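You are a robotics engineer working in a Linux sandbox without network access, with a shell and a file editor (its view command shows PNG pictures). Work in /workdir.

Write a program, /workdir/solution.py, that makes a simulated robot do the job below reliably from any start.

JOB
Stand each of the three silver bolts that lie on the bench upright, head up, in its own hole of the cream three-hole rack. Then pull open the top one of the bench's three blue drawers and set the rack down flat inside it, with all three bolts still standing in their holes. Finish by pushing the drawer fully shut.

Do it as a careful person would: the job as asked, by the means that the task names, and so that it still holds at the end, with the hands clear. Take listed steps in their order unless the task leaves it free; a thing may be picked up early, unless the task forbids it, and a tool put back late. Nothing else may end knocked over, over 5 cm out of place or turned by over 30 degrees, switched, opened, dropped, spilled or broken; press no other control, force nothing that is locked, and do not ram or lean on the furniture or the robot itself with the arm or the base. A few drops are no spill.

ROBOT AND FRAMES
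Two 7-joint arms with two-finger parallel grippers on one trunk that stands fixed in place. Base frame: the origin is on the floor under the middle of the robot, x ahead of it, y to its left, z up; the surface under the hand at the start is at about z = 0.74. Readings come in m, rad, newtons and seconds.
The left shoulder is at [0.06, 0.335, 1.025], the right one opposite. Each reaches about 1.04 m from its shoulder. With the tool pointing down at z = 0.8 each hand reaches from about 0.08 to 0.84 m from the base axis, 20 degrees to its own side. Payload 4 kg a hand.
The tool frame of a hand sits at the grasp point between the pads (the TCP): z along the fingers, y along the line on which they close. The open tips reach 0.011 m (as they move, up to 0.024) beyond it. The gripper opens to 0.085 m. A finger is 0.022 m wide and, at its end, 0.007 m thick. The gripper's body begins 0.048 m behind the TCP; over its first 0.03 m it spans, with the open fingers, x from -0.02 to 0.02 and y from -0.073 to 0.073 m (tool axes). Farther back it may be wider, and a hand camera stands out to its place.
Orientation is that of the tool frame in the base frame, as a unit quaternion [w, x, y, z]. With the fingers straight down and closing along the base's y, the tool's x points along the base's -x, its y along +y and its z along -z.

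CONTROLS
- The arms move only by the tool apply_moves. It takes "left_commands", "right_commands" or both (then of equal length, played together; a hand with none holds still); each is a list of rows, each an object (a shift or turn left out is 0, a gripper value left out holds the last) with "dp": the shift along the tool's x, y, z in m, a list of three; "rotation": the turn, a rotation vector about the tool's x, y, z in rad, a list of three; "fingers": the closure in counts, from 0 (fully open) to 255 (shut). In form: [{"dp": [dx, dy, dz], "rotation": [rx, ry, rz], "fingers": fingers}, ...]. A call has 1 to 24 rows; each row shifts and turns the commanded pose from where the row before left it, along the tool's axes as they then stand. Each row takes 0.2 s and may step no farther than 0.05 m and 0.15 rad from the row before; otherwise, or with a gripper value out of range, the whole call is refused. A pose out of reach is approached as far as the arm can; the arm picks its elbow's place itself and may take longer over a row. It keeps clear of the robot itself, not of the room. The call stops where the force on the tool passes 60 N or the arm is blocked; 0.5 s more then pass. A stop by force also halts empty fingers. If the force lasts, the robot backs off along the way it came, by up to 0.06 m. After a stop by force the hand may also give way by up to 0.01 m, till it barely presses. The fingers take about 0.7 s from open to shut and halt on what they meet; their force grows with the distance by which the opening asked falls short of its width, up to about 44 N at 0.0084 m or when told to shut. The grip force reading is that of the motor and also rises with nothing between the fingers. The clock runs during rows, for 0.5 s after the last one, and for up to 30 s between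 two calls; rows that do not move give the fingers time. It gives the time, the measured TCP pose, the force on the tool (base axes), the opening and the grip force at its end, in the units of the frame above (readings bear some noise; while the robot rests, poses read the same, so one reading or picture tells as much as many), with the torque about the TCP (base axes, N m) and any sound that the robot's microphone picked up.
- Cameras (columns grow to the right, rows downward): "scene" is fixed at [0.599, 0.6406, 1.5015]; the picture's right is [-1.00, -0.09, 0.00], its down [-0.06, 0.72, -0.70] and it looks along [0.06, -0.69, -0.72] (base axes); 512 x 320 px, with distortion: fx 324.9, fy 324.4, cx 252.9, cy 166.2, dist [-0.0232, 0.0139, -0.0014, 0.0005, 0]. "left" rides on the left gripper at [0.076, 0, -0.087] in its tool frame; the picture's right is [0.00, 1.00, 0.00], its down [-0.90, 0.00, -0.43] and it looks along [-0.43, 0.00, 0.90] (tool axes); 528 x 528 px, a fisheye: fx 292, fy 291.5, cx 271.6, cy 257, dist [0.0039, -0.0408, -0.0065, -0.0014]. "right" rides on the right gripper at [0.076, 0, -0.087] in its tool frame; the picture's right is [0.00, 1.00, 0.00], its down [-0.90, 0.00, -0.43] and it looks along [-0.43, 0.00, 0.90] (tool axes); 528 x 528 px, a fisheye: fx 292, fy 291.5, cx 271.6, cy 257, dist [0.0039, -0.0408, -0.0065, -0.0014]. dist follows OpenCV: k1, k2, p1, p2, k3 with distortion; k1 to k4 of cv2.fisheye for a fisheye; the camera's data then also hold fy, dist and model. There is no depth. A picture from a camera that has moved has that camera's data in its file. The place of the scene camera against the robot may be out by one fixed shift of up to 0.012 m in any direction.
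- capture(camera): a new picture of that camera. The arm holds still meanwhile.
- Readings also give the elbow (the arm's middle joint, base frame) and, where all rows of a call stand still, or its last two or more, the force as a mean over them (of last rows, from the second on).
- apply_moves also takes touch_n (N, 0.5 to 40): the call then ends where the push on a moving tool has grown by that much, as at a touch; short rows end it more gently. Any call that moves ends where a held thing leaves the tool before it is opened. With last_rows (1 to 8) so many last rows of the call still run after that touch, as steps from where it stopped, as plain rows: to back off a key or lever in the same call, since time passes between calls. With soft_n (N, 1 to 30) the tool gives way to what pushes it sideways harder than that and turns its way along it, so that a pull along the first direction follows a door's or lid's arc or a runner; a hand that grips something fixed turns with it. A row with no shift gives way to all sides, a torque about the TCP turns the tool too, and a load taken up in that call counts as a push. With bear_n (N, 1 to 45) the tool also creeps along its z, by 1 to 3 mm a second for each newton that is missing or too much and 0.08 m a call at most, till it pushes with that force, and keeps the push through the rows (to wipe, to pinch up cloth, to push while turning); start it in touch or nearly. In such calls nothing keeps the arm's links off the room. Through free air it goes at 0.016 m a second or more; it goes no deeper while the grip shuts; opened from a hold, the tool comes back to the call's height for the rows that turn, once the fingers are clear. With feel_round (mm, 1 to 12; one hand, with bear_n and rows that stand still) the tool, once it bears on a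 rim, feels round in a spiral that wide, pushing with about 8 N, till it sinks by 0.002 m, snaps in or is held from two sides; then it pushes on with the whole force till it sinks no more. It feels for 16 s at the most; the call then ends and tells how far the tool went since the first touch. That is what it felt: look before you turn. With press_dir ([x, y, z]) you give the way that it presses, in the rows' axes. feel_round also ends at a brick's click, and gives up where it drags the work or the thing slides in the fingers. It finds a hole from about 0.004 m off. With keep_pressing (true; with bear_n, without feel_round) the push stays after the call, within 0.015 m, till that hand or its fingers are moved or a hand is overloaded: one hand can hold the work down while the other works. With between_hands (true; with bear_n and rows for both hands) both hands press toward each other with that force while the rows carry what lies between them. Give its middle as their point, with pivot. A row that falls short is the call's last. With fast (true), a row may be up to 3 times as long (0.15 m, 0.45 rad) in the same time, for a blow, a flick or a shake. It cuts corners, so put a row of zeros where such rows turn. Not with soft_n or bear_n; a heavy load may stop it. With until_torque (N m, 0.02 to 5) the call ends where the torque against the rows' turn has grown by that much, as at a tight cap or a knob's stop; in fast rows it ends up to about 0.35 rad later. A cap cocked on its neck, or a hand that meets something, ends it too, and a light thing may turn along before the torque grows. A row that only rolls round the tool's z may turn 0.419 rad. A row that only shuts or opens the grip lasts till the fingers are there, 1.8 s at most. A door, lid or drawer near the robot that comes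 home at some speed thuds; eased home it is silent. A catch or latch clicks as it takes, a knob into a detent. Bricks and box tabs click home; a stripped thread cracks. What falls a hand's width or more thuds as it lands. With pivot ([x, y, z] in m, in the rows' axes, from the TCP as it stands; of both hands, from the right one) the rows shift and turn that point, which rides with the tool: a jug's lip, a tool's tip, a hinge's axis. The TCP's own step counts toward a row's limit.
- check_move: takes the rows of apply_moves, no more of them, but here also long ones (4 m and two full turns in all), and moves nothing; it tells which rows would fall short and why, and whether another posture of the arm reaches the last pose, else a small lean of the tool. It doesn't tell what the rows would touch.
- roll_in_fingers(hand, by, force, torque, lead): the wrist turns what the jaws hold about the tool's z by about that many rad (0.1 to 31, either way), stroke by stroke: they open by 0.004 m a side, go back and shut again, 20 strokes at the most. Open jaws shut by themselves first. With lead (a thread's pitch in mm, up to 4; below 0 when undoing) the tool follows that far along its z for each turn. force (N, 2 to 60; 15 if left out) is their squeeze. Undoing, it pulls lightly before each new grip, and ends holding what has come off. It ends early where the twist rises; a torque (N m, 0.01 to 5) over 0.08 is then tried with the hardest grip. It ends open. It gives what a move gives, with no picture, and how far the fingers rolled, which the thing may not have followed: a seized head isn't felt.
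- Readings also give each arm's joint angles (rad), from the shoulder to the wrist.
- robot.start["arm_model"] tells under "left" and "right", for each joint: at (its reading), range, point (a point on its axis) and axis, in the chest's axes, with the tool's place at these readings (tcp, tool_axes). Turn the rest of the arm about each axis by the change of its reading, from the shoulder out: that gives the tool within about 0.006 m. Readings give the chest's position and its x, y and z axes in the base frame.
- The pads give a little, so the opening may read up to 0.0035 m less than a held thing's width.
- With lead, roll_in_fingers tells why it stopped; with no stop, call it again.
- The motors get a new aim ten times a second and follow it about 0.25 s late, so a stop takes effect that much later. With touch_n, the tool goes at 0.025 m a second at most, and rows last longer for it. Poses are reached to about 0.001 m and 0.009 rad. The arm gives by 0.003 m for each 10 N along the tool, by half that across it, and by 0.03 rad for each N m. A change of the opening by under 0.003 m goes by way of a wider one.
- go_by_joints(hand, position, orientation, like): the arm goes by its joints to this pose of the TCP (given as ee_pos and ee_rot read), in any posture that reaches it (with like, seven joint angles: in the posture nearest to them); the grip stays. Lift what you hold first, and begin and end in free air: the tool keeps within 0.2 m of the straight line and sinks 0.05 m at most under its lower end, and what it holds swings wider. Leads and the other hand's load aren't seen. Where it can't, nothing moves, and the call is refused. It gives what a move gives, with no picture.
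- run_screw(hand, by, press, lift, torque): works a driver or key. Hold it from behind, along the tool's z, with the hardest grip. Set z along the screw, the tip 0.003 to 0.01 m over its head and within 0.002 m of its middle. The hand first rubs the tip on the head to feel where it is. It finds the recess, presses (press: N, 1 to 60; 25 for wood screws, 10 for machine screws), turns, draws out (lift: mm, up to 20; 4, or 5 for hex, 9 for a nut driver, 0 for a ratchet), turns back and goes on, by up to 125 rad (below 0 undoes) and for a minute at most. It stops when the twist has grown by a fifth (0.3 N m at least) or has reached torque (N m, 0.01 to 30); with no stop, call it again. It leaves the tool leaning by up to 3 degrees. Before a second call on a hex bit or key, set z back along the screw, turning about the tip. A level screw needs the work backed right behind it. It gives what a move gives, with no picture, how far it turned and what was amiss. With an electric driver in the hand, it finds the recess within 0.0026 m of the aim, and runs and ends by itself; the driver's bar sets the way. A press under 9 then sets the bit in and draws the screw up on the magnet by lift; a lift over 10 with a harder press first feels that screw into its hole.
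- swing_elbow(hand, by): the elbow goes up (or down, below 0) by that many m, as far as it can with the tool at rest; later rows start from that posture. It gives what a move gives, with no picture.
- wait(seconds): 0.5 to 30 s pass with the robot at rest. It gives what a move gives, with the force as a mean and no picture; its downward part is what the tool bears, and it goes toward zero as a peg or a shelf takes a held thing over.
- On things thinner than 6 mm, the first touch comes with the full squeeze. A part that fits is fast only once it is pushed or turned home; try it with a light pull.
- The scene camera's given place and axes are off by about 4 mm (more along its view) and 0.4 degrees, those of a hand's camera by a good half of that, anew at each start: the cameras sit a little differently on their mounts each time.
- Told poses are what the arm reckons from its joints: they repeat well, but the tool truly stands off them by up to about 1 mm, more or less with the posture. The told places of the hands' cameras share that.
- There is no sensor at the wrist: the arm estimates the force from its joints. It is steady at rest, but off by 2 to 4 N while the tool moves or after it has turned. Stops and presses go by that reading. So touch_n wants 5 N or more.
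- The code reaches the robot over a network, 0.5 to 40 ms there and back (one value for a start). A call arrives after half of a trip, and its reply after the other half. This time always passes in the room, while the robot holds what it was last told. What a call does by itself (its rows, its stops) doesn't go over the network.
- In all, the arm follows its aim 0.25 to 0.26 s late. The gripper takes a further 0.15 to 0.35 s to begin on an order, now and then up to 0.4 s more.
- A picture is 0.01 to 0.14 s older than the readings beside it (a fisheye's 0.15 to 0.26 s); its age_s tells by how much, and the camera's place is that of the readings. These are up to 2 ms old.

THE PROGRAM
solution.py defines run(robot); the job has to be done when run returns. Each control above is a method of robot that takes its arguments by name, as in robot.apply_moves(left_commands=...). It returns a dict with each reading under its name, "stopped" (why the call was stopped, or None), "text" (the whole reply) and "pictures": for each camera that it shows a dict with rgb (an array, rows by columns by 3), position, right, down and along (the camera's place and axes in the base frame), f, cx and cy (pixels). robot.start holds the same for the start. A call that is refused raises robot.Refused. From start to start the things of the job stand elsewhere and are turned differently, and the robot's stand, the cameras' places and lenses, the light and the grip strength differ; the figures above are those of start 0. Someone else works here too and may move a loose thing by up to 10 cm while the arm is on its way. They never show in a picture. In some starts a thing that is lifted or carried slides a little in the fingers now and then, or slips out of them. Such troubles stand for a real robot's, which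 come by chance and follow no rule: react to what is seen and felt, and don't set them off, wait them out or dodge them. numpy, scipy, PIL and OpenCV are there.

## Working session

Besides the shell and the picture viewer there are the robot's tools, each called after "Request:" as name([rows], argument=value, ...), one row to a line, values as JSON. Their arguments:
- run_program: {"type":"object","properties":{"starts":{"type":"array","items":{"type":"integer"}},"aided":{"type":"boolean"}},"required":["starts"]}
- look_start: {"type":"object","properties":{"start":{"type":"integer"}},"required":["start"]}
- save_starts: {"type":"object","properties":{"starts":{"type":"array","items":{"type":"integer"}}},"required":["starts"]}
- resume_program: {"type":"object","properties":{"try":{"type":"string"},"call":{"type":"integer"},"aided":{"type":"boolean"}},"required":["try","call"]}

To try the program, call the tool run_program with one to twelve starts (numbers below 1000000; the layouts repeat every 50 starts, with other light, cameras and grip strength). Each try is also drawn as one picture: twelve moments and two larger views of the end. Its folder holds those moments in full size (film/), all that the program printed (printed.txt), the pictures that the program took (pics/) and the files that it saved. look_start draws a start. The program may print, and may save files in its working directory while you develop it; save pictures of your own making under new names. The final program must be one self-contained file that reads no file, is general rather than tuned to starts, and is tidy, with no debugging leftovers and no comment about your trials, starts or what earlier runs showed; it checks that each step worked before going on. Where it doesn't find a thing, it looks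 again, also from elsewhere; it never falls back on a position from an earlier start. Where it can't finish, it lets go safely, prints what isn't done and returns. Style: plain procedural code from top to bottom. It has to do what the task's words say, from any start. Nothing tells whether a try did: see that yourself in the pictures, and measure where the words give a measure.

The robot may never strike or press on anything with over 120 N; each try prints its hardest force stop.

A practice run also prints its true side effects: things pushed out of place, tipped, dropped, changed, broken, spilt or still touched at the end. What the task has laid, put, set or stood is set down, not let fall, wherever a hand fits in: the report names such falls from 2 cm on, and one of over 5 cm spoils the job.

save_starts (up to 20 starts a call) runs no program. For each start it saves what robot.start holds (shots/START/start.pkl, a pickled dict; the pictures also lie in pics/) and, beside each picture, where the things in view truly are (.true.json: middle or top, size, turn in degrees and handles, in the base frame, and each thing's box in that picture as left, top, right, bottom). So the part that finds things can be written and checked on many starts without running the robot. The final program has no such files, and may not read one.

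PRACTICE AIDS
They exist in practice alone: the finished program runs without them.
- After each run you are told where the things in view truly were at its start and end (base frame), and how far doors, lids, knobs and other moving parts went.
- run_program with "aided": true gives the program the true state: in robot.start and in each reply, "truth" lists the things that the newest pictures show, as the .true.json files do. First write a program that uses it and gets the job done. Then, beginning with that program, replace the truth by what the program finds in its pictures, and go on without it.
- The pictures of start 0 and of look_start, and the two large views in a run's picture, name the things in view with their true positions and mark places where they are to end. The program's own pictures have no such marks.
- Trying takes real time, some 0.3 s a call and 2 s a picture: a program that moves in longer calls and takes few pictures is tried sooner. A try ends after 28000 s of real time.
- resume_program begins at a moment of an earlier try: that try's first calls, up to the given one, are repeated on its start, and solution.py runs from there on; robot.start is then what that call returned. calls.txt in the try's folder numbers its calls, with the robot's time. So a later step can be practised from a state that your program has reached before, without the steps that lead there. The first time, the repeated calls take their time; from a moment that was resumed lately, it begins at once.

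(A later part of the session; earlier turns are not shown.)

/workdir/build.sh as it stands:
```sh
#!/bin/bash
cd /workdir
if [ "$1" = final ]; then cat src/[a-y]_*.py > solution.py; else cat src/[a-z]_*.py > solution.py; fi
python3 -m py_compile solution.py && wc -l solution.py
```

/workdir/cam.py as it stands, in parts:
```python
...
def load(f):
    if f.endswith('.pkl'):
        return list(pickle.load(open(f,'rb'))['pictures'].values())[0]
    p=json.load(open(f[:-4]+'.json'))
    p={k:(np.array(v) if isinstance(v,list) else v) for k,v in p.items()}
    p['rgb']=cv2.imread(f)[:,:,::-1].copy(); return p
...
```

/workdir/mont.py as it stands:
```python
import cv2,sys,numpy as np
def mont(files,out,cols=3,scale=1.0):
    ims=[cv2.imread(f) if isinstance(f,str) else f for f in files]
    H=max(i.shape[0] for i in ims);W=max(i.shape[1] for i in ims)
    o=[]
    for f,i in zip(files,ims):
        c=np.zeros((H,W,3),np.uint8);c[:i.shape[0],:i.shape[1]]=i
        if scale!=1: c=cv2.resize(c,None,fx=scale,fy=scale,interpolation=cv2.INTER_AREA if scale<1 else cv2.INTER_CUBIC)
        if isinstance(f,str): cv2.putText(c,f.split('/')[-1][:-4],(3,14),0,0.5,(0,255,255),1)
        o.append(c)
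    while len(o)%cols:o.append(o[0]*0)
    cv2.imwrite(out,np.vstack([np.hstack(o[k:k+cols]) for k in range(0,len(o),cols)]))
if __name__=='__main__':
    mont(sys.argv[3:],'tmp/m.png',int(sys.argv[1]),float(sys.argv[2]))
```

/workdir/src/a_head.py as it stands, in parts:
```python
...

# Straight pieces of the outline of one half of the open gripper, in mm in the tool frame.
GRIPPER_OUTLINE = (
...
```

```bash
cd /workdir && cat src/g_move.py src/z_debug.py dev.py
```

```text
# ---------------------------------------------------------------- moving

def hand_pose(w, hand):
    return pose_of(w.now[hand + "_ee_pos"], Rotation.from_quat(np.roll(w.now[hand + "_ee_rot"], -1)).as_matrix())


def is_at(w, hand, pose, tolerance=0.006):
    now = hand_pose(w, hand)
    return (np.linalg.norm(now[:3] - pose[:3]) < tolerance
            and np.linalg.norm(turn_between(axes_of(now), axes_of(pose))) < 0.05)


def move(w, hand, poses, step=0.045, **guard):
    """Move the hand straight through some poses. Tells whether it arrived without being stopped."""
    path = path_through([hand_pose(w, hand), *poses], step)
    rows = [{"dp": (axes_of(a).T @ (b[:3] - a[:3])).tolist(),
             "rotation": turn_between(axes_of(a), axes_of(b)).tolist()} for a, b in zip(path, path[1:])]
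    for first in range(0, len(rows), 24):
        w.now.update(w.robot.apply_moves(**{hand + "_commands": rows[first:first + 24]}, **guard))
        if w.now["stopped"] or not is_at(w, hand, path[min(first + 24, len(rows))], 0.008):
            return False
    return True


def move_exactly(w, hand, pose):
    for _ in range(3):
        if not is_at(w, hand, pose, 0.0008) and not move(w, hand, [pose], 0.025):
            return False
    return True


def set_fingers(w, hand, opening):
    """Open or shut the fingers; returns the opening that they come to."""
    if abs(w.now[hand + "_opening"] - opening) > 0.002:
        counts = int(np.clip(round(255 * (1 - opening / WIDE_OPEN)), 0, 255))
        w.now.update(w.robot.apply_moves(**{hand + "_commands": [{"fingers": counts}]}))
    return w.now[hand + "_opening"]


def holds(w, hand, width):
    return -0.004 < w.now[hand + "_opening"] - width < 0.003


def best_route(w, hand, poses, balls, boxes, needed):
    """The way to the first pose that leaves the arm most slack for the others, or None."""
    start, angles = hand_pose(w, hand), w.now[hand + "_joint angles"]
    needed, choice = min(needed, slack_along(w, hand, angles, [start], 0) - 0.03), None
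    for way in routes(w, hand, start, poses[0], balls, boxes):
        slack = slack_along(w, hand, angles, [start, *way, *poses[1:]], needed)
        if slack > max(needed, 0):
            needed, choice = slack + 0.1, way
        if needed > 0.35:
            break
    return choice


def change_posture(w, hand, poses):
    """Reach the first pose by way of free air, in a fresh posture that suits the others."""
    angles = fresh_start(w, hand, poses)
    if angles is None:
        return False
    now, top = hand_pose(w, hand), overhead(w, hand, poses[0])
    move(w, hand, [shifted(now, UP * np.clip(FREE_AIR - 0.08 - now[2], 0, 1)), overhead(w, hand, now)])
    if w.now["stopped"]:
        return False
    easy = rest_pose(w, hand, 0.0)
    for stations in ([(top, angles)], [(easy, next(postures(w, hand, easy))), (top, angles)]):
        try:
            for pose, like in stations:
                w.now.update(w.robot.go_by_joints(
                    hand=hand, position=pose[:3].tolist(), like=like.tolist(),
                    orientation=np.roll(Rotation.from_matrix(axes_of(pose)).as_quat(), 1).tolist()))
        except w.robot.Refused:
            continue
        return not w.now["stopped"] and move(w, hand, [poses[0]])
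    return False


def travel(w, hand, poses):
    """Bring an empty hand to the first pose, in a posture from which it can follow the others."""
    way = best_route(w, hand, poses, hand_balls(w.now[hand + "_opening"]), obstacles(w), 0.22)
    return bool(way and move(w, hand, way)) or change_posture(w, hand, poses)


def rest_pose(w, hand, aside):
    heading = aside if hand == "left" else -aside
    return np.r_[shoulder(w, hand) + turn(UP * heading) @ (0.48, 0, -0.02), heading, 0.2, 0]


def park(w, hand):
    if hand not in w.parked and travel(w, hand, [rest_pose(w, hand, 0.95)]):
        w.parked.add(hand)


def approach(w, hand, poses, opening):
    """Clear the other arm away and bring this hand, opened as given, to the first of the poses."""
    park(w, HANDS[hand == "left"])
    w.parked.discard(hand)
    set_fingers(w, hand, opening)
    return travel(w, hand, poses)


def picture(w, camera):
    """A view from a camera, taken once the arms have come to rest."""
    w.now.update(w.robot.wait(seconds=0.6))
    view = make_view(w, camera, w.robot.capture(camera=camera)["pictures"][camera])
    if camera in HANDS and w.mount_quality[camera] < 0.93 and w.now[camera + "_opening"] > WIDE_OPEN - 0.0005:
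        calibrate(w, view)
    return remounted(view, w.mount[camera])


def look_at(w, hand, target, distance, slope=0.3, heading=None):
    """A view of a point from a hand's camera, at a slope from straight above, or from as near to that as it gets."""
    heading = outward(w, hand, target) if heading is None else heading
    pose = backed(np.r_[target[:3], heading, slope, 0], distance) + (0, 0, 0, 0, 0.17, 0)
    approach(w, hand, [eased(w, hand, shifted(pose, -axes_of(pose) @ CAMERA_IN_TOOL))], WIDE_OPEN)
    return picture(w, hand)


# ================================================================ development only
import pickle, time, sys, functools
DBG = SimpleNamespace(n=0, truth=[], depth=0, w=None)
def _f(x):
    if isinstance(x, np.ndarray): return '[' + ' '.join('%.4g' % round(v, 4) for v in x.ravel()[:7]) + ']' if x.size <= 7 else '<%s>' % (x.shape,)
    if isinstance(x, (list, tuple)): return '(' + ' '.join(_f(v) for v in (x if len(x) <= 4 else [*x[:1], '..%d..' % len(x), *x[-2:]])) + ')'
    if isinstance(x, SimpleNamespace): return 'v%s' % getattr(x, 'n', '') if hasattr(x, 'rgb') else ''
    if isinstance(x, (float, np.floating)): return '%.4g' % x
    if callable(x) or hasattr(x, '__next__'): return '_'
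    return str(x)
def _log(name, before=False):
    f = globals()[name]
    @functools.wraps(f)
    def g(*a, **k):
        if a and isinstance(a[0], SimpleNamespace) and hasattr(a[0], 'now'): DBG.w = a[0]
        head = name + ' ' + ' '.join(_f(x) for x in a) + (' ' + str(k) if k else '')
        if before: print('%6.1f' % DBG.w.now['clock'], ' ' * DBG.depth + '>' + head)
        DBG.depth += 1; t = time.process_time()
        try: r = f(*a, **k)
        finally: DBG.depth -= 1
        extra = ''
        if name == 'move':
            w, h = a[:2]
            if r and not k: return r
            extra = ' at %s F %s q %s %s' % (_f(hand_pose(w, h)), w.now[h + '_wrist_force'], np.round(w.now[h + '_joint angles'], 2).tolist(), [l[:150] for l in w.now['text'].split('\n') if not l.startswith(('left_', 'right_', 'chest', 'clock')) and 'joints allow' not in l])
        if time.process_time() - t > 2: extra += ' cpu %.1f' % (time.process_time() - t)
        print('%6.1f' % DBG.w.now['clock'], ' ' * DBG.depth + (('<' + name) if before else head), '->', _f(r), extra)
        return r
    globals()[name] = g
_make_view = make_view
def make_view(w, camera, pic):
    v = _make_view(w, camera, pic); v.n = DBG.n; DBG.n += 1
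    v.truth = DBG.truth; v.opening = w.now.get(camera + '_opening')
    fr = sys._getframe(1); v.tag = []
    while fr: v.tag.append(fr.f_code.co_name); fr = fr.f_back
    d = dict(vars(v), rgb=cv2.imencode('.png', pic['rgb'])[1], clear=np.packbits(v.clear > 0), state={k: getattr(w, k) for k in ('bench', 'pulled', 'rack', 'filled', 'bolts', 'mount')}, clock=w.now['clock'])
    pickle.dump(d, open('v%03d.pkl' % v.n, 'wb'))
    return v
def _true(view, name): return [t for t in view.truth if t['name'] == name and 'centre' in t]
_see_rack = see_rack
def see_rack(w, view, *a):
    r = _see_rack(w, view, *a)
    for t in _true(view, 'rotor rack'): print('       RACKERR v%d' % view.n, r, _f(1000 * (w.rack[:2] - t['centre'][:2])), '%.1f' % wrap(np.degrees(w.rack[3]) - t['yaw'] - 90, 180), t['tilt'], t['centre'])
    return r
_fit_drawer = fit_drawer
def fit_drawer(view, *a):
    r = _fit_drawer(view, *a)
    for t in _true(view, 'top bench drawer'):
        if r is not None: print('       DRAWERERR v%d' % view.n, _f(1000 * to_local(r, t['handles'][0])[:2]), '%.1f' % np.degrees(wrap(r[3] - bearing(-np.array(t['axis'])))), t['now'])
    return r
if 'find_bolts' not in globals():
    def find_bolts(w, view, near=None):
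        return [np.r_[t['centre'][:2], BENCH_Z + BOLT_AXIS_Z, np.radians(t['yaw'] + 180)] for t in _true(view, 'bolt') if t['tilt'] < 30]
    def standing_bolts(view, rack):
        return [any(t['tilt'] > 70 and np.linalg.norm(t['centre'] - h) < 0.012 for t in _true(view, 'bolt')) for h in hole_tops(rack)]
    def see_held_bolt(view, held): return held
_see_held_bolt = see_held_bolt
def see_held_bolt(view, held):
    r = _see_held_bolt(view, held)
    for t in _true(view, 'bolt'):
        c = (t['centre'] - view.pose[:3]) @ axes_of(view.pose)
        if np.linalg.norm(c) < 0.045 and r is not None:
            print('       HELD v%d true' % view.n, _f(1000 * c), t['tilt'], '%.0f' % wrap(t['yaw'] - np.degrees(view.pose[3]), 360), 'est', _f(1000 * (r[:2] + BOLT_HALF * np.array([np.sin(r[2]), -np.cos(r[2])]))), '%.1f' % np.degrees(r[2] - view.pose[4]))
    return r
for _n in 'move set_fingers change_posture plan_transfer find_rack spot_drawer fit_drawer see_rack find_bolts standing_bolts look_again see_held_bolt take park'.split(): _log(_n)
for _n in 'inspect_rack stand_bolt fetch_bolt bring_rack_nearer move_rack slide_drawer carry survey_bolts'.split(): _log(_n, True)
_run = run
def run(robot):
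    class Spy:
        start, Refused = robot.start, robot.Refused
        def __getattr__(self, name):
            def call(**k):
                try: r = getattr(robot, name)(**k)
                except robot.Refused as e: print('       REFUSED', name, e); raise
                DBG.truth = r.get('truth', [])
                for l in r['text'].split('\n'):
                    if any(s in l for s in ('sound', 'hear', 'thud', 'click', 'left the', 'leaves')): print('       NOTE', r.get('clock'), l[:200])
                return r
            return call
    DBG.truth = robot.start.get('truth', [])
    t = time.time(); _run(Spy()); print('real %.0f cpu %.0f' % (time.time() - t, time.process_time()))
    print('.\n' * 0, end='')
import sys,pickle,json,time,glob,os
for f in sorted(glob.glob('/workdir/src/[a-y]_*.py')): exec(compile(open(f).read(),f,'exec'))
if 'hand_pose' not in globals():
    def hand_pose(w,hand):
        return pose_of(w.now[hand+"_ee_pos"],Rotation.from_quat(np.roll(w.now[hand+"_ee_rot"],-1)).as_matrix())
from mont import mont
def start_truth(i):
    T={};B={}
    for c in ['scene','left','right']:
        for t in json.load(open(f'shots/{i}/pics/000_{c}.true.json'))['things']:
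            T[t['name']]=t
            if t['name']=='bolt': B[tuple(t['centre'])]=np.r_[t['centre'],np.radians(t['yaw']+180)]
    d=T['top bench drawer'];r=T['rotor rack']
    return np.r_[r['centre'][:2],.74,np.radians(r['yaw']+90)],np.r_[d['handles'][0][:2],0,bearing(-np.array(d['axis']))],list(B.values())
def start_views(i):
    s=pickle.load(open(f'shots/{i}/start.pkl','rb'))
    w=SimpleNamespace(now=s,mount={c:np.zeros(6) for c in s['pictures']},mount_quality={h:.5 for h in HANDS})
    for h in HANDS: calibrate(w,make_view(w,h,s['pictures'][h]))
    return w,[make_view(w,c,p) for c,p in s['pictures'].items()]
def file_view(w,f,opening=0.0853):
    from cam import load
    p=load(f); c=f[:-4].split('_')[-1]
    if c in HANDS:
        A=np.array([p['right'],p['down'],p['along']]).T@np.array([[0,1,0],[-.903,0,-.43],[-.43,0,.903]])
        w.now[c+'_ee_pos']=p['position']-A@[.076,0,-.087]; w.now[c+'_ee_rot']=np.roll(Rotation.from_matrix(A).as_quat(),1); w.now[c+'_opening']=opening
    return make_view(w,c,p)
```

```bash
cd /workdir && cat src/h_task.py
```

```text
# ---------------------------------------------------------------- looking around

def bench_point(w, x, y):
    return to_base(w.bench, (x, y, BENCH_Z))


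def search_views(w):
    """Views of the surroundings from one place after another."""
    for heading, hand in itertools.product((0.0, -0.7, 0.7, -1.3, 1.3), HANDS):
        if abs(heading) < 1 or (heading > 0) == (hand == "left"):
            target = shoulder(w, hand) * (1, 1, 0) + turn(UP * heading) @ (0.8, 0, BENCH_Z)
            yield [look_at(w, hand, target, 0.55, 0.75), picture(w, "scene")]


def find_workplace(w):
    """Find the rack and, below it, the top drawer's handle, which fixes the bench's frame."""
    for hand in HANDS:
        calibrate(w, make_view(w, hand, w.now["pictures"][hand]))
    first = [make_view(w, camera, shot) for camera, shot in w.now["pictures"].items()]
    for views in itertools.chain([first], search_views(w)):
        if w.rack is None:
            w.rack = find_rack(views, (0.6, 0, BENCH_Z), 1.0)
        if w.rack is not None:
            w.bench = spot_drawer(views, w.rack)
        if w.bench is not None:
            w.bench = look_at_handle(w)
        if w.bench is not None:
            return
    raise RuntimeError("the rack was not found" if w.rack is None else "the drawer was not found")


def look_at_handle(w):
    """The place of the top handle, from in front of it, or None."""
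    handle = to_base(w.bench, (-w.pulled, 0, HANDLE_Z))
    hand = hands_by_distance(w, handle)[0]
    for distance, slope in ((0.3, 0.8), (0.38, 0.7)):
        view = look_at(w, hand, handle, distance, slope, w.bench[3])
        place = fit_drawer(view, np.r_[handle[:2], 0, w.bench[3]], w.pulled < 0.01)
        if place is not None:
            return place
    return None


def empty_holes(w):
    return [hole for hole in range(3) if not w.filled[hole]]


def see_rack(w, view, half=0.25):
    """Update the rack's place from a view; tells whether it shows the rack."""
    fit = fit_rack(view, w.rack, empty_holes(w))
    place = fit[0] if fit and fit[1] > 0.8 else find_rack([view], w.rack, half, empty_holes(w))
    if place is not None:
        w.rack = np.r_[place[:3], w.rack[3] + wrap(place[3] - w.rack[3], np.pi)]
    return place is not None


def inspect_rack(w, hand):
    """Look at the rack from above, to learn where it is and which holes have a bolt. Returns the view."""
    for distance in (0.22, 0.35, 0.22, 0.45, 0.22):
        view = look_at(w, hand, w.rack, distance)
        if not see_rack(w, view, 0.4):
            see_rack(w, picture(w, "scene"), 0.6)
        elif distance < 0.3 and (filled := standing_bolts(view, w.rack)) is not None:
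            w.filled = filled
            return view
    raise RuntimeError("the rack is no longer to be seen standing flat")


def survey_bolts(w, view):
    """Find the bolts that lie on the bench: in the given view, then from places along the bench."""
    known, w.bolts = w.bolts, []
    stations = sorted((bench_point(w, 0.16, y) for y in span(0.9, 0.3)),
                      key=lambda point: np.linalg.norm(point[:2]) + np.linalg.norm(point - w.rack[:3]))
    stations = [np.mean(known, axis=0)[:3]] * bool(known) + stations if known else stations
    stations = [point for point in stations
                if np.linalg.norm((point - shoulder(w, hands_by_distance(w, point)[0]))[:2]) < 1.05]
    views = (look_at(w, hands_by_distance(w, point)[0], point, 0.3) for point in stations)
    for view in itertools.chain([view], views):
        for bolt in find_bolts(w, view):
            if all(np.linalg.norm(bolt[:2] - other[:2]) > 0.015 for other in w.bolts + w.not_bolts):
                w.bolts.append(bolt)
        if len(w.bolts) >= len(empty_holes(w)):
            return


# ---------------------------------------------------------------- picking up and setting down

def grip_pose(point, heading, pitch, lowest, width):
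    """The pose whose axis passes through a point while the fingers, shut to a width, come down to a height."""
    pose = np.r_[point, heading, pitch, 0]
    height = lowest + tip_reach(width) * np.cos(pitch) + 0.011 * abs(np.sin(pitch))
    return backed(pose, (height - point[2]) / np.cos(pitch))


def load_balls(place, shape, grip):
    """Balls given in a thing's frame, as they ride in the frame of the tool that grips it."""
    return np.c_[(to_base(place, shape[:, :3]) - grip[:3]) @ axes_of(grip), shape[:, 3]]


def carried_to(grip, place, new_place):
    """The pose of a hand that gripped a thing at one place when the thing stands at another."""
    return np.r_[to_base(new_place, to_local(place, grip[:3])), grip[3] + new_place[3] - place[3], grip[4:]]


def take(w, hand, grip, width):
    """Come down on a thing and grip it. If that fails, let go and rise again."""
    opening, above = w.now[hand + "_opening"], hand_pose(w, hand)
    if move_exactly(w, hand, shifted(grip, UP * max(above[2] - grip[2] - 0.03, 0.025))):
        for _ in range(2):
            if not is_at(w, hand, grip, 0.002):
                move(w, hand, [grip], touch_n=7)
        if is_at(w, hand, grip, 0.003):
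            set_fingers(w, hand, 0)
            if holds(w, hand, width):
                return True
    set_fingers(w, hand, opening)
    move(w, hand, [shifted(hand_pose(w, hand), UP * (above[2] - hand_pose(w, hand)[2]))])
    return False


def set_down(w, hand, pose, opening, rise):
    """Lower what the hand holds until it rests, near a pose below the hand; then let go and rise."""
    move(w, hand, [shifted(pose, UP * min(0.02, hand_pose(w, hand)[2] - pose[2]))], 0.025)
    for force in (7, 10, 14):
        if hand_pose(w, hand)[2] > pose[2] + 0.001:
            move(w, hand, [shifted(pose, -0.004 * UP)], 0.004, touch_n=force)
    set_fingers(w, hand, opening)
    move(w, hand, [shifted(hand_pose(w, hand), UP * rise)], 0.03)


def plan_transfer(w, place, shape, grips, targets, rise):
    """Choose among grips (hand, pose, opening) and the places that targets(hand, pose) offers.

    Returns the hand, its grip, the opening, the new place and the hand's whole way, or None.
    """
    boxes = obstacles(w, place)
    for hand, grip, opening in grips:
        if fresh_start(w, hand, [shifted(grip, UP * rise), grip]) is None:
            continue
        fingers, load, trials = hand_balls(opening), load_balls(place, shape, grip), 0
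        for target in targets(hand, grip):
            drop = carried_to(grip, place, target)
            lifted, over, away = shifted(grip, UP * 0.03), shifted(drop, UP * 0.03), shifted(drop, UP * rise)
            if (not in_reach(w, hand, drop, away) or clearance(boxes, fingers, [drop]) < 0.0005
                    or clearance(boxes, fingers[fingers[:, 2] < -0.04], [drop, away]) < 0.012):
                continue
            for way in routes(w, hand, lifted, over, np.vstack([fingers, load]), boxes):
                poses = [shifted(grip, UP * rise), grip, *way, drop, away]
                if fresh_start(w, hand, poses) is not None:
                    return hand, grip, opening, target, poses
            trials += 1
            if trials == 4:
                break
    return None


def carry(w, hand, place, shape, target, opening, rise):
    """Carry a thing just gripped to a new place, level all the way. Tells whether it got there."""
    grip, width = hand_pose(w, hand), w.now[hand + "_opening"]
    drop = carried_to(grip, place, target)
    balls = np.vstack([hand_balls(opening), load_balls(place, shape, grip)])
    way = move(w, hand, [shifted(grip, UP * 0.03)], 0.015) and holds(w, hand, width) and best_route(
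        w, hand, [shifted(drop, UP * 0.03), drop], balls, obstacles(w, place), 0.03)
    if not way:
        set_down(w, hand, grip, opening, rise)
        return False
    if move(w, hand, way, 0.03) and holds(w, hand, width):
        set_down(w, hand, drop, opening, rise)
        return True
    if holds(w, hand, width):
        back = best_route(w, hand, [shifted(grip, UP * 0.03), grip], balls, obstacles(w, place), 0.0)
        if not (back and move(w, hand, back, 0.03)):
            raise RuntimeError("the arm got stuck while carrying")
        set_down(w, hand, grip, opening, rise)
    else:
        set_fingers(w, hand, opening)
        move(w, hand, [shifted(hand_pose(w, hand), UP * 0.05)])
    return False


def free_places(w, place, shape, yaws, margin):
    """Places on the front strip of the bench where a thing would lie clear of all else."""
    boxes = obstacles(w, place)
    boxes = boxes[boxes[:, 2] > BENCH_Z]
    middle = to_local(w.bench, place[:3])[1]
    for x, y, yaw in itertools.product(np.arange(0.09, 0.25, 0.025), middle + span(0.5, 0.05), yaws):
        spot = np.r_[to_base(w.bench, (x, y, place[2])), yaw]
        points = to_base(spot, shape[:, :3])
        if (abs(y) < 0.5 and to_local(w.bench, points)[:, 0].min() > BENCH_EDGE + 0.015
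                and gap_to(boxes, np.c_[points, shape[:, 3]]) > margin):
            yield spot


# ---------------------------------------------------------------- the rack

def rack_shape():
    plate = grid(span(0.12, 0.02), span(0.04, 0.02), 0.005).reshape(-1, 3)
    return np.vstack([np.c_[plate, np.full(len(plate), 0.005)], [(x, 0, 0.045, 0.022) for x in HOLES_X]])


def rack_grips(w, steepest):
    """Grips on the rack's middle boss, the most upright first."""
    boxes, middle = obstacles(w), to_base(w.rack, (0, 0, 0.025))
    for pitch in np.arange(0.0, steepest, 0.13):
        for off, hand in itertools.product((0, 0.35, -0.35, 0.7, -0.7, 1.1, -1.1), hands_by_distance(w, middle)):
            grip = grip_pose(middle, outward(w, hand, middle) + off, pitch, w.rack[2] + 0.011, 2 * BOSS_RADIUS)
            above = shifted(grip, UP * RACK_RISE)
            if (in_reach(w, hand, grip, above)
                    and clearance(boxes, hand_balls(RACK_OPENING), path_through([above, grip], 0.02)) > 0.002):
                yield hand, grip, RACK_OPENING


def move_rack(w, plan):
    """Carry the rack as planned, unless a last look shows that it has been moved. Tells whether it got there."""
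    hand, grip, opening, target, poses = plan
    planned = w.rack
    if not approach(w, hand, poses, opening) or not see_rack(w, picture(w, hand)):
        return False
    if np.linalg.norm(w.rack[:2] - planned[:2]) > 0.012 or abs(w.rack[3] - planned[3]) > 0.1:
        return False
    if not take(w, hand, carried_to(grip, planned, w.rack), 2 * BOSS_RADIUS):
        return False
    if not carry(w, hand, w.rack, rack_shape(), target, opening, RACK_RISE):
        return False
    w.rack = target
    return True


def bring_rack_nearer(w, worker):
    """Move the rack along the bench to a free place in easy reach of a hand."""
    def cost(spot):
        reach = np.linalg.norm((hole_tops(spot) - shoulder(w, worker))[:, :2], axis=1).max()
        return (abs(reach - 0.74) + 0.2 * np.linalg.norm(spot[:2] - w.rack[:2]) + 0.02 * abs(spot[3] - w.rack[3])
                + 0.03 * abs(np.cos(spot[3] - outward(w, worker, spot))))

    spots = sorted(free_places(w, w.rack, rack_shape(), w.rack[3] + span(1.6, 0.4), 0.04), key=cost)
    spots = [spot for spot in spots if np.linalg.norm((spot - w.rack) * (1, 1, 0, 0.1)) > 0.03][:40]
    plan = plan_transfer(w, w.rack, rack_shape(), rack_grips(w, 1.2), lambda hand, grip: spots, RACK_RISE)
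    if plan is None:
        raise RuntimeError("the rack is out of reach")
    move_rack(w, plan)


# ---------------------------------------------------------------- the bolts

def bolt_shape():
    return np.array([(x, 0, 0, 0.0055) for x in (-0.024, -0.012, 0, 0.012)] + [(0.023, 0, 0, 0.0085)])


def shank_grip(bolt, pitch):
    """The grip on a lying bolt's shank, just under its head, with the hand's camera on the head's side."""
    return grip_pose(to_base(bolt, (0.005, 0, 0)), bolt[3], pitch, bolt[2] - BOLT_AXIS_Z + 0.0015, SHANK_WIDTH)


def shank_grips(w, hand, bolt, boxes):
    """Those grips on a bolt's shank, with their openings, that are in reach and have room."""
    for opening, pitch in itertools.product((0.032, 0.02), (-0.26, -0.17, -0.36, -0.46)):
        grip = shank_grip(bolt, pitch)
        if (in_reach(w, hand, grip, shifted(grip, UP * BOLT_RISE))
                and clearance(boxes, hand_balls(opening), [grip]) > 0.001):
            yield grip, opening


def bolt_in_hand(bolt, grip):
    """A lying bolt as (x, z, pitch) in the gripping hand: its tip, and the pitch that stands it upright."""
    tip = (to_base(bolt, (-BOLT_HALF, 0, 0)) - grip[:3]) @ axes_of(grip)
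    return np.array([tip[0], tip[2], np.pi / 2 + grip[4]])


def insertion_poses(w, hole, heading, held):
    """The poses to look at a hole, to hold the tip just over it, to sink the bolt in, and to leave."""
    top = hole_tops(w.rack)[hole]
    touch = np.r_[top, heading, held[2], 0]
    touch = shifted(touch, -axes_of(touch) @ (held[0], 0, held[1]))
    lowest = touch[2] - tip_reach(SHANK_WIDTH) * abs(np.cos(held[2])) - 0.011 * np.sin(held[2])
    sunk = shifted(touch, -UP * min(lowest - top[2] - 0.003, BOSS_TOP - PLATE[2] - 0.002))
    back = turn(UP * heading) @ (-1, 0, 0)
    return [shifted(touch, 0.06 * back + 0.04 * UP), shifted(touch, 0.006 * UP), sunk,
            shifted(sunk, 0.02 * back + 0.045 * UP)]


def insertions(w, hand, hole, held):
    """The headings from which a hand has reach and room to stand a held bolt in a hole, with the poses."""
    boxes, balls = obstacles(w), hand_balls(RELEASE_OPENING)
    for off in sorted(span(1.4, 0.2), key=abs):
        poses = insertion_poses(w, hole, outward(w, hand, hole_tops(w.rack)[hole]) + off, held)
        if (in_reach(w, hand, *poses) and clearance(boxes, balls, poses) > 0.001
                and clearance(boxes, balls[balls[:, 2] < -0.04], poses) > 0.004):
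            yield poses


def next_hole(w, hand):
    """The farthest empty hole, so that no standing bolt comes to be under the hand."""
    return max(empty_holes(w), key=lambda hole: np.linalg.norm(hole_tops(w.rack)[hole] - shoulder(w, hand)))


def look_again(w, hand, bolt):
    """The bolt's place from just above it; None if it is not lying as was thought."""
    seen = find_bolts(w, picture(w, hand), bolt)
    near = [other for other in seen if np.linalg.norm(other[:2] - bolt[:2]) < 0.015]
    if near and abs(wrap(near[0][3] - bolt[3])) < 0.25:
        return near[0]
    if near:
        w.sure_bolts.append(near[0])
    else:
        w.not_bolts.append(bolt)
    return None


def stand_bolt(w, hand, bolt, grip, opening):
    """Pick a bolt up by its shank, turn it upright and stand it in the next hole."""
    if not approach(w, hand, [shifted(grip, UP * BOLT_RISE), grip], opening):
        return
    seen = look_again(w, hand, bolt)
    if seen is None or not take(w, hand, shank_grip(seen, grip[4]), SHANK_WIDTH):
        return
    grip = hand_pose(w, hand)
    held, hole = bolt_in_hand(seen, grip), next_hole(w, hand)
    balls = np.vstack([hand_balls(SHANK_WIDTH), load_balls(seen, bolt_shape(), grip)])
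    w.bolts = [other for other in w.bolts if other is not bolt]
    move(w, hand, [shifted(grip, UP * 0.03)], 0.02)
    for _ in range(5):
        if not holds(w, hand, SHANK_WIDTH):
            break
        poses = go_to_hole(w, hand, hole, held, balls)
        if poses is None:
            continue
        view, planned = picture(w, hand), poses[1]
        held = see_held_bolt(view, held)
        if not see_rack(w, view):
            see_rack(w, picture(w, "scene"), 0.4)
            continue
        _, over, sunk, away = insertion_poses(w, hole, planned[3], held)
        if np.linalg.norm(over[:3] - planned[:3]) > 0.012 or abs(over[4] - planned[4]) > 0.08:
            continue
        if not move(w, hand, [shifted(over, UP * 0.02)]) or not move_exactly(w, hand, over):
            continue
        move(w, hand, [sunk], 0.005, touch_n=6)
        if hand_pose(w, hand)[2] < sunk[2] + 0.006:
            set_fingers(w, hand, RELEASE_OPENING)
            move(w, hand, [away], 0.02)
            w.filled[hole] = True
            return
        move(w, hand, [shifted(over, UP * 0.02)], 0.02)
    if holds(w, hand, SHANK_WIDTH):
        poses = [shifted(grip, UP * 0.04), grip]
        way = best_route(w, hand, poses, balls, obstacles(w), 0.05)
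        if not (way and move(w, hand, way) or change_posture(w, hand, poses)) and holds(w, hand, SHANK_WIDTH):
            raise RuntimeError("the arm got stuck with a bolt")
        set_down(w, hand, grip, opening, BOLT_RISE)


def go_to_hole(w, hand, hole, held, balls):
    """Carry a held bolt, low over the bench if the arm allows, to where it faces a hole. Gives the poses there."""
    options = list(insertions(w, hand, hole, held))
    for poses in options:
        way = best_route(w, hand, poses, balls, obstacles(w), 0.15)
        if way:
            return poses if move(w, hand, way) else None
    for poses in options:
        if fresh_start(w, hand, poses) is not None:
            return poses if change_posture(w, hand, poses) else None
    return None


def fetch_bolt(w, bolt):
    """Lay a bolt that cannot be taken by its shank as it lies somewhere better. Tells whether there is a way."""
    boxes = obstacles(w, bolt)

    def grips():
        for skew, pitch, quarter, hand in itertools.product(
                (0, 0.2, -0.2, 0.4, -0.4), np.arange(0, 1.05, 0.17), (0, 2, 1, 3), hands_by_distance(w, bolt)):
            width, opening = (2 * BOLT_HALF, 0.078) if quarter % 2 else (SHANK_WIDTH, 0.028 + 0.03 * abs(skew))
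            point = to_base(bolt, (0 if quarter % 2 else -0.002, 0, 0))
            grip = grip_pose(point, bolt[3] + quarter * np.pi / 2 + skew, pitch, bolt[2] - BOLT_AXIS_Z + 0.0015, width)
            grip = shifted(grip, turn(UP * grip[3]) @ (0.006 * np.sin(pitch), 0, 0))
            if abs(skew) * (quarter % 2) < 0.3 and clearance(boxes, hand_balls(opening), [grip]) > 0.001:
                yield hand, grip, opening

    def targets(hand, grip):
        spots = sorted(free_places(w, bolt, bolt_shape(), [w.bench[3]], 0.06),
                       key=lambda spot: abs(np.linalg.norm((spot[:3] - shoulder(w, hand))[:2]) - 0.58)
                       + 0.3 * np.linalg.norm(spot[:2] - bolt[:2]))
        for spot, off in itertools.product(spots[:20], (0, 0.5, -0.5, 1.0, -1.0)):
            spot = np.r_[spot[:3], bolt[3] + outward(w, hand, spot) + off - grip[3]]
            if any(next(shank_grips(w, either, spot, boxes), None) for either in HANDS):
                yield spot

    plan = plan_transfer(w, bolt, bolt_shape(), grips(), targets, BOLT_RISE)
    if plan is None:
        return False
    hand, grip, opening, target, poses = plan
    seen = look_again(w, hand, bolt) if approach(w, hand, poses, opening) else None
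    if seen is not None and take(w, hand, carried_to(grip, bolt, seen), 2 * BOLT_HALF if opening > 0.07 else SHANK_WIDTH):
        bolt[:] = seen
        if carry(w, hand, bolt, bolt_shape(), target, opening, BOLT_RISE):
            bolt[:] = target
    return True


def work_on_a_bolt(w):
    """Do the next thing that brings a bolt nearer to its hole. Returns the hand that should look at the result."""
    pairs = sorted(itertools.product(HANDS, w.bolts), key=lambda pair: sum(
        np.linalg.norm(place[:3] - shoulder(w, pair[0])) for place in (pair[1], w.rack)))
    picks = [(hand, bolt, grip, opening) for hand, bolt in pairs
             for grip, opening in shank_grips(w, hand, bolt, obstacles(w, bolt))]
    able = []
    for hand, bolt, grip, opening in picks:
        if fresh_start(w, hand, [shifted(grip, UP * BOLT_RISE), grip]) is not None:
            able.append(hand)
            options = insertions(w, hand, next_hole(w, hand), bolt_in_hand(bolt, grip))
            if any(fresh_start(w, hand, poses) is not None for poses in options):
                stand_bolt(w, hand, bolt, grip, opening)
                return hand
    if able:
        bring_rack_nearer(w, able[0])
        return able[0]
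    if not any(fetch_bolt(w, bolt) for bolt in w.bolts):
        bring_rack_nearer(w, pairs[0][0])
    return pairs[0][0]


def fill_rack(w):
    """Stand bolts in the rack until a look at it shows one in each hole."""
    hand = hands_by_distance(w, w.rack)[0]
    for _ in range(16):
        view = inspect_rack(w, hand)
        if all(w.filled):
            w.bolts = []
            return
        survey_bolts(w, view)
        if w.bolts:
            hand = work_on_a_bolt(w)
        elif w.not_bolts:
            w.not_bolts = []
        else:
            raise RuntimeError("a bolt was not found")
    raise RuntimeError("the bolts would not go into their holes")


# ---------------------------------------------------------------- the drawer

def handle_grips(w, goal):
    """Hands and poses (before, at the handle, at its goal, after) to slide the drawer to a goal."""
    handle, shift = to_base(w.bench, (-w.pulled, 0, HANDLE_Z)), turn(UP * w.bench[3]) @ (w.pulled - goal, 0, 0)
    here, there, balls = obstacles(w), obstacles(w, pulled=goal), hand_balls(HANDLE_OPENING)
    for pitch, lean, hand, side in itertools.product(
            (0, 0.3, -0.3, 0.55, -0.55), (0.9, 0.75, 1.05, 1.2, 0.5, 0.2), hands_by_distance(w, handle), (1, -1)):
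        grip = backed(np.r_[handle, w.bench[3] + side * np.pi / 2, pitch, -side * lean], 0.006)
        poses = [backed(grip, 0.06), grip, shifted(grip, shift), backed(shifted(grip, shift), 0.045)]
        body = balls[balls[:, 2] < -0.02]
        if (min(clearance(here, balls, poses[:2]), clearance(there, balls, poses[2:])) > 0.003
                and min(clearance(here, body, poses[:2]), clearance(there, body, poses[2:])) > 0.008
                and fresh_start(w, hand, [*poses, shifted(poses[3], UP * 0.06)]) is not None):
            yield hand, poses


def slide_drawer(w, goal):
    """Take the handle and slide the drawer toward a goal, or as far toward it as one grip allows."""
    for stop in (goal, (goal + w.pulled) / 2, (goal + 3 * w.pulled) / 4):
        choice = next(handle_grips(w, stop), None)
        if choice:
            break
    else:
        raise RuntimeError("the drawer's handle is out of reach")
    hand, (before, grip, _, after) = choice
    inward = turn(UP * w.bench[3])[:, 0]
    if not approach(w, hand, [*choice[1], shifted(after, UP * 0.06)], HANDLE_OPENING):
        return
    move(w, hand, [backed(grip, 0.03)])
    move(w, hand, [grip], touch_n=9)
    if is_at(w, hand, grip) and set_fingers(w, hand, 0) and holds(w, hand, HANDLE_WIDTH):
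        start, distance = hand_pose(w, hand), w.pulled - max(stop, min(w.pulled, 0.02))
        if move(w, hand, [shifted(start, inward * distance)], 0.018) and stop == 0:
            move(w, hand, [shifted(hand_pose(w, hand), inward * 0.028)], 0.003, touch_n=14)
        w.pulled -= (hand_pose(w, hand) - start)[:3] @ inward
    set_fingers(w, hand, HANDLE_OPENING)
    move(w, hand, [backed(hand_pose(w, hand), 0.045)], 0.02)


def open_drawer(w):
    for _ in range(5):
        slide_drawer(w, DRAWER_PULL)
        if w.pulled > DRAWER_PULL - 0.015:
            return
    raise RuntimeError("the drawer would not open")


def shut_drawer(w):
    for _ in range(5):
        slide_drawer(w, 0)
        if w.pulled < 0.01:
            handle = look_at_handle(w)
            if handle is not None:
                w.pulled = max(w.pulled, -to_local(w.bench, handle[:3])[0] - 0.001)
            if w.pulled < 0.002:
                return
    raise RuntimeError("the drawer would not shut")


def drawer_places(w):
    """Places for the rack in the open part of the drawer, the roomiest first."""
    near, far = FRONT_BACK - w.pulled, BENCH_EDGE
    places = []
    for x, y, yaw in itertools.product((near + far) / 2 + span(0.05, 0.025), span(0.06, 0.03), span(np.pi, np.pi / 12)[1:]):
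        corners = to_base(np.r_[x, y, 0, yaw], grid((-PLATE[0], PLATE[0]), (-PLATE[1], PLATE[1]), 0)).reshape(4, 3)
        room = min(corners[:, 0].min() - near, far - corners[:, 0].max(), DRAWER_HALF - np.abs(corners[:, 1]).max())
        if room > 0.028:
            places.append((room - 0.1 * abs(y), np.r_[to_base(w.bench, (x, y, DRAWER_FLOOR)), w.bench[3] + yaw]))
    return [place for _, place in sorted(places, key=lambda entry: -entry[0])]


def stow_rack(w):
    """Set the rack down in the open drawer and see that its bolts still stand."""
    places = drawer_places(w)

    def targets(hand, grip):
        return [place for place in places
                if abs(wrap(grip[3] + place[3] - w.rack[3] - outward(w, hand, place))) < 1.6]

    hand = hands_by_distance(w, w.rack)[0]
    for _ in range(8):
        plan = plan_transfer(w, w.rack, rack_shape(), rack_grips(w, 0.8), targets, RACK_RISE)
        if plan is None:
            bring_rack_nearer(w, hand)
        else:
            hand = plan[0]
            move_rack(w, plan)
        inspect_rack(w, hand)
        if not all(w.filled):
            fill_rack(w)
        if w.rack[2] < BENCH_Z:
            return
    raise RuntimeError("the rack could not be carried to the drawer")


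# ---------------------------------------------------------------- the job

def let_go(w):
    """Set down whatever a hand still holds, as gently as can be, and take both hands away."""
    for hand in HANDS:
        if w.now[hand + "_finger_force"] > 5 and w.now[hand + "_opening"] > 0.004:
            now = hand_pose(w, hand)
            move(w, hand, [shifted(now, UP * (DRAWER_FLOOR - now[2]))], touch_n=7)
            set_fingers(w, hand, min(w.now[hand + "_opening"] + 0.02, WIDE_OPEN))
            move(w, hand, [backed(hand_pose(w, hand), 0.06)])
    for hand in HANDS:
        park(w, hand)


def run(robot):
    start = robot.start
    w = SimpleNamespace(
        robot=robot, now=dict(start), chest=np.array(start["chest position"]) if "chest position" in start else np.array([0, 0, 1.0248]), parked=set(),
        arm={hand: {key: np.array(value) for key, value in start["arm_model"][hand].items()} for hand in HANDS},
        mount={camera: np.zeros(6) for camera in (*HANDS, "scene")}, mount_quality=dict.fromkeys(HANDS, 0.5),
        bench=None, pulled=0.0, rack=None, filled=[False] * 3, bolts=[], not_bolts=[], sure_bolts=[])
    steps = [("find the rack and the drawer", find_workplace), ("stand the bolts in the rack", fill_rack),
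             ("open the top drawer", open_drawer), ("set the rack in the drawer", stow_rack),
             ("shut the drawer", shut_drawer)]
    try:
        while steps:
            steps[0][1](w)
            print("Done:", steps.pop(0)[0])
    except (RuntimeError, robot.Refused) as trouble:
        print(f"Stopped: {trouble}. Not done: {'; '.join(name for name, _ in steps)}.")
    let_go(w)
```

```bash
cd /workdir && python3 -c "
import pickle
s=pickle.load(open('shots/0/start.pkl','rb'))
print(s.keys())
for k,v in s.items():
    if k not in('pictures','text'): print(k, type(v), v)
print(s['pictures']['left'].keys())
"; cat shots/0/pics/000_scene.true.json | head -c 3000; cat mont.py
```

```text
dict_keys(['stopped', 'text', 'clock', 'left_ee_pos', 'left_ee_rot', 'left_wrist_force', 'left_torque', 'left_opening', 'left_finger_force', 'left_joint angles', 'left_elbow', 'right_ee_pos', 'right_ee_rot', 'right_wrist_force', 'right_torque', 'right_opening', 'right_finger_force', 'right_joint angles', 'right_elbow', 'chest position', 'chest axes', 'pictures', 'arm_model'])
stopped <class 'NoneType'> None
clock <class 'float'> 0.0
left_ee_pos <class 'list'> [0.5268, 0.1329, 0.9941]
left_ee_rot <class 'list'> [-0.001, 0.0, 1.0, -0.001]
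left_wrist_force <class 'list'> [0.0, 0.0, 0.0]
left_torque <class 'list'> [0.0, 0.0, 0.0]
left_opening <class 'float'> 0.0852
left_finger_force <class 'float'> 0.1
left_joint angles <class 'list'> [0.047, 0.586, -0.613, 1.33, 0.332, 1.328, 2.482]
left_elbow <class 'list'> [0.2903, 0.3261, 1.377]
right_ee_pos <class 'list'> [0.4469, -0.3096, 1.0339]
right_ee_rot <class 'list'> [0.001, 0.0, 1.0, 0.0]
right_wrist_force <class 'list'> [0.0, 0.0, 0.0]
right_torque <class 'list'> [0.0, 0.0, 0.0]
right_opening <class 'float'> 0.0852
right_finger_force <class 'float'> 0.0
right_joint angles <class 'list'> [-0.843, 0.681, -1.569, 1.637, 0.682, 1.517, 2.374]
right_elbow <class 'list'> [0.224, -0.5319, 1.356]
chest position <class 'list'> [0.0, -0.0, 1.0247]
chest axes <class 'list'> [[1.0, 0.0, 0.0], [0.0, 1.0, 0.0], [0.0, 0.0, 1.0]]
arm_model <class 'dict'> {'left': {'at': [0.04712, 0.58608, -0.61244, 1.33012, 0.33179, 1.3275, 2.48133], 'range': [[-3.05433, 3.05433], [-2.19911, 2.19911], [-3.05433, 3.05433], [0.03491, 2.53073], [-3.05433, 3.05433], [-2.04204, 2.04204], [-3.05433, 3.05433]], 'point': [[0.06, 0.33, -0.1284], [0.0603, 0.3354, 0.0], [0.1768, 0.3363, 0.1753], [0.2897, 0.3257, 0.3526], [0.4463, 0.1966, 0.3043], [0.5274, 0.1335, 0.2788], [0.5271, 0.1331, 0.1114]], 'axis': [[0.0, 0.0, -1.0], [0.047, 0.9989, 0.0], [0.5525, -0.026, 0.8331], [0.5169, 0.7948, -0.318], [0.7667, -0.595, -0.241], [0.6127, 0.7903, -0.0019], [-0.0012, -0.0015, -1.0]], 'slides': [False, False, False, False, False, False, False], 'tcp': [0.5269, 0.1329, -0.0307], 'tool_axes': [[-1.0, -0.0008, 0.0012], [-0.0008, 1.0, -0.0015], [-0.0012, -0.0015, -1.0]]}, 'right': {'at': [-0.84299, 0.68103, -1.56923, 1.63642, 0.6826, 1.51739, 2.3733], 'range': [[-3.05433, 3.05433], [-2.19911, 2.19911], [-3.05433, 3.05433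], [0.03491, 2.53073], [-3.05433, 3.05433], [-2.04204, 2.04204], [-3.05433, 3.05433]], 'point': [[0.06, -0.33, -0.1284], [0.056, -0.3336, 0.0], [0.1393, -0.4367, 0.1635], [0.2241, -0.5319, 0.3309], [0.3706, -0.3836, 0.3241], [0.4466, -0.31, 0.3186], [0.4467, -0.3098, 0.1512]], 'axis': [[0.0, 0.0, 1.0], [0.7467, 0.6652, 0.0], [-0.4188, 0.4701, -0.7769], [-0.5157, 0.5812, 0.6296], [-0.7184, -0.6937, 0.0519], [-0.6946, 0.7194, -0.0004], [-0.0013, -0.0007, 1.0]], 'slides': [False, False, False, False, False, False, False], 'tcp': [0.4469, -0.3097, 0.0091], 'tool_axes': [[-1.0, 0.0004, -0.0013], [0.0004, 1.0, 0.0007], [0.0013, 0.0007, -1.0]]}}
dict_keys(['position', 'right', 'down', 'along', 'f', 'cx', 'cy', 'fy', 'dist', 'model', 'age_s', 'rgb'])
{"time_s": 0.0, "things": [{"name": "bolt", "centre": [0.679, -0.26, 0.749], "size": [0.058, 0.02, 0.017], "yaw": 28.0, "tilt": 0, "foot_top_z": [0.74, 0.757], "box": [240, 127, 256, 135]}, {"name": "first rack hole", "top": [0.934, -0.031, 0.748], "size": [0.015, 0.015], "yaw": 147.0}, {"name": "bolt", "centre": [0.736, -0.322, 0.749], "size": [0.058, 0.02, 0.017], "yaw": 133.0, "tilt": 0, "foot_top_z": [0.74, 0.757], "box": [228, 114, 239, 125]}, {"name": "second rack hole", "top": [0.887, -0.103, 0.748], "size": [0.015, 0.015], "yaw": 147.0}, {"name": "bolt", "centre": [0.576, -0.289, 0.749], "size": [0.058, 0.02, 0.017], "yaw": 104.0, "tilt": 0, "foot_top_z": [0.74, 0.757], "box": [272, 122, 277, 131]}, {"name": "third rack hole", "top": [0.841, -0.174, 0.748], "size": [0.015, 0.015], "yaw": 147.0}, {"name": "top bench drawer", "centre": [0.857, -0.15, 0.604], "handles": [[0.705, 0.002, 0.645]], "moves": "slides", "axis": [-0.71, 0.71, 0.0], "now": 0.0, "shut_open": [0.0, 0.42], "box": [154, 156, 280, 255]}, {"name": "rotor rack",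 "centre": [0.887, -0.103, 0.76], "size": [0.09, 0.25, 0.04], "yaw": 147.0, "tilt": 0, "foot_top_z": [0.74, 0.78], "box": [141, 134, 216, 188]}, {"name": "bare stator core", "centre": [0.669, -0.558, 0.76], "size": [0.12, 0.12, 0.04], "yaw": -144.0, "tilt": 0, "foot_top_z": [0.74, 0.78], "box": [243, 72, 271, 96]}]}import cv2,sys,numpy as np
def mont(files,out,cols=3,scale=1.0):
    ims=[cv2.imread(f) if isinstance(f,str) else f for f in files]
    H=max(i.shape[0] for i in ims);W=max(i.shape[1] for i in ims)
    o=[]
    for f,i in zip(files,ims):
        c=np.zeros((H,W,3),np.uint8);c[:i.shape[0],:i.shape[1]]=i
        if scale!=1: c=cv2.resize(c,None,fx=scale,fy=scale,interpolation=cv2.INTER_AREA if scale<1 else cv2.INTER_CUBIC)
        if isinstance(f,str): cv2.putText(c,f.split('/')[-1][:-4],(3,14),0,0.5,(0,255,255),1)
        o.append(c)
    while len(o)%cols:o.append(o[0]*0)
    cv2.imwrite(out,np.vstack([np.hstack(o[k:k+cols]) for k in range(0,len(o),cols)]))
if __name__=='__main__':
    mont(sys.argv[3:],'tmp/m.png',int(sys.argv[1]),float(sys.argv[2]))
```

View /workdir/start0/pics/000_scene.png

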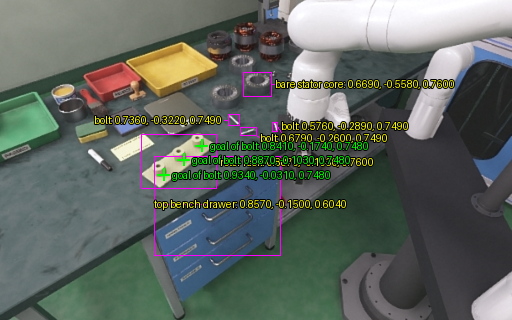

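```bash
cd /workdir && python3 - <<'E'
import re
p='src/a_head.py'; s=open(p).read()
s=s.replace('''# Straight pieces of the outline''','''# How far the fingers open to come at or leave a thing, and from how high above it the hand comes down.
RACK_OPENING, HANDLE_OPENING, RELEASE_OPENING = 0.054, 0.035, 0.028
RACK_RISE, BOLT_RISE = 0.075, 0.06

# Straight pieces of the outline''')
open(p,'w').write(s)
p='src/h_task.py'; s=open(p).read()
s=s.replace('''chest=np.array(start["chest position"]) if "chest position" in start else np.array([0, 0, 1.0248]),''','''chest=np.array(start["chest position"]),''')
open(p,'w').write(s)
E
./build.sh
```

```text
1352 solution.py
```

Request:
run_program(starts=[4], aided=true)

```text
start 4: the program crashed; ended at 0 s after 0 calls; force stops 0; side effects: none; picture: runs/007_start4/film.png
truly, at the start (base frame, m): bolt middle [0.722, -0.168, 0.749], turned 29.0 degrees; first rack hole top [0.793, 0.259, 0.748], turned 154.0 degrees; bolt middle [0.808, -0.273, 0.749], turned 67.0 degrees; second rack hole top [0.756, 0.183, 0.748], turned 154.0 degrees; bolt middle [0.732, -0.066, 0.749], turned 54.0 degrees; third rack hole top [0.719, 0.106, 0.748], turned 154.0 degrees; top bench drawer middle [0.862, 0.1, 0.604], slid to 0.0 (shut 0.0, open 0.42); rotor rack middle [0.756, 0.183, 0.76], turned 154.0 degrees
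truly, at the end (base frame, m): bolt middle [0.722, -0.168, 0.749], turned 29.0 degrees; first rack hole top [0.793, 0.259, 0.748], turned 154.0 degrees; bolt middle [0.808, -0.273, 0.749], turned 67.0 degrees; second rack hole top [0.756, 0.183, 0.748], turned 154.0 degrees; bolt middle [0.732, -0.066, 0.749], turned 54.0 degrees; third rack hole top [0.719, 0.106, 0.748], turned 154.0 degrees; top bench drawer middle [0.862, 0.1, 0.604], slid to 0.0 (shut 0.0, open 0.42); rotor rack middle [0.756, 0.183, 0.76], turned 154.0 degrees
truly, parts that move: top bench drawer slides from 0 (shut) to 420 (open) mm: 0 at the start, 0 to 0 on the way, 0 at the end
Traceback (most recent call last):
  File "solution.py", line 1351, in run
    t = time.time(); _run(Spy()); print('real %.0f cpu %.0f' % (time.time() - t, time.process_time()))
                     ~~~~^^^^^^^
  File "solution.py", line 1264, in run
    steps[0][1](w)
    ~~~~~~~~~~~^^^
  File "solution.py", line 723, in find_workplace
    w.rack = find_rack(views, (0.6, 0, BENCH_Z), 1.0)
             ~~~~~~~~~^^^^^^^^^^^^^^^^^^^^^^^^^^^^^^^
  File "solution.py", line 1297, in g
    print('%6.1f' % DBG.w.now['clock'], ' ' * DBG.depth + (('<' + name) if before else head), '->', _f(r), extra)
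                    ^^^^^^^^^
AttributeError: 'NoneType' object has no attribute 'now'
```

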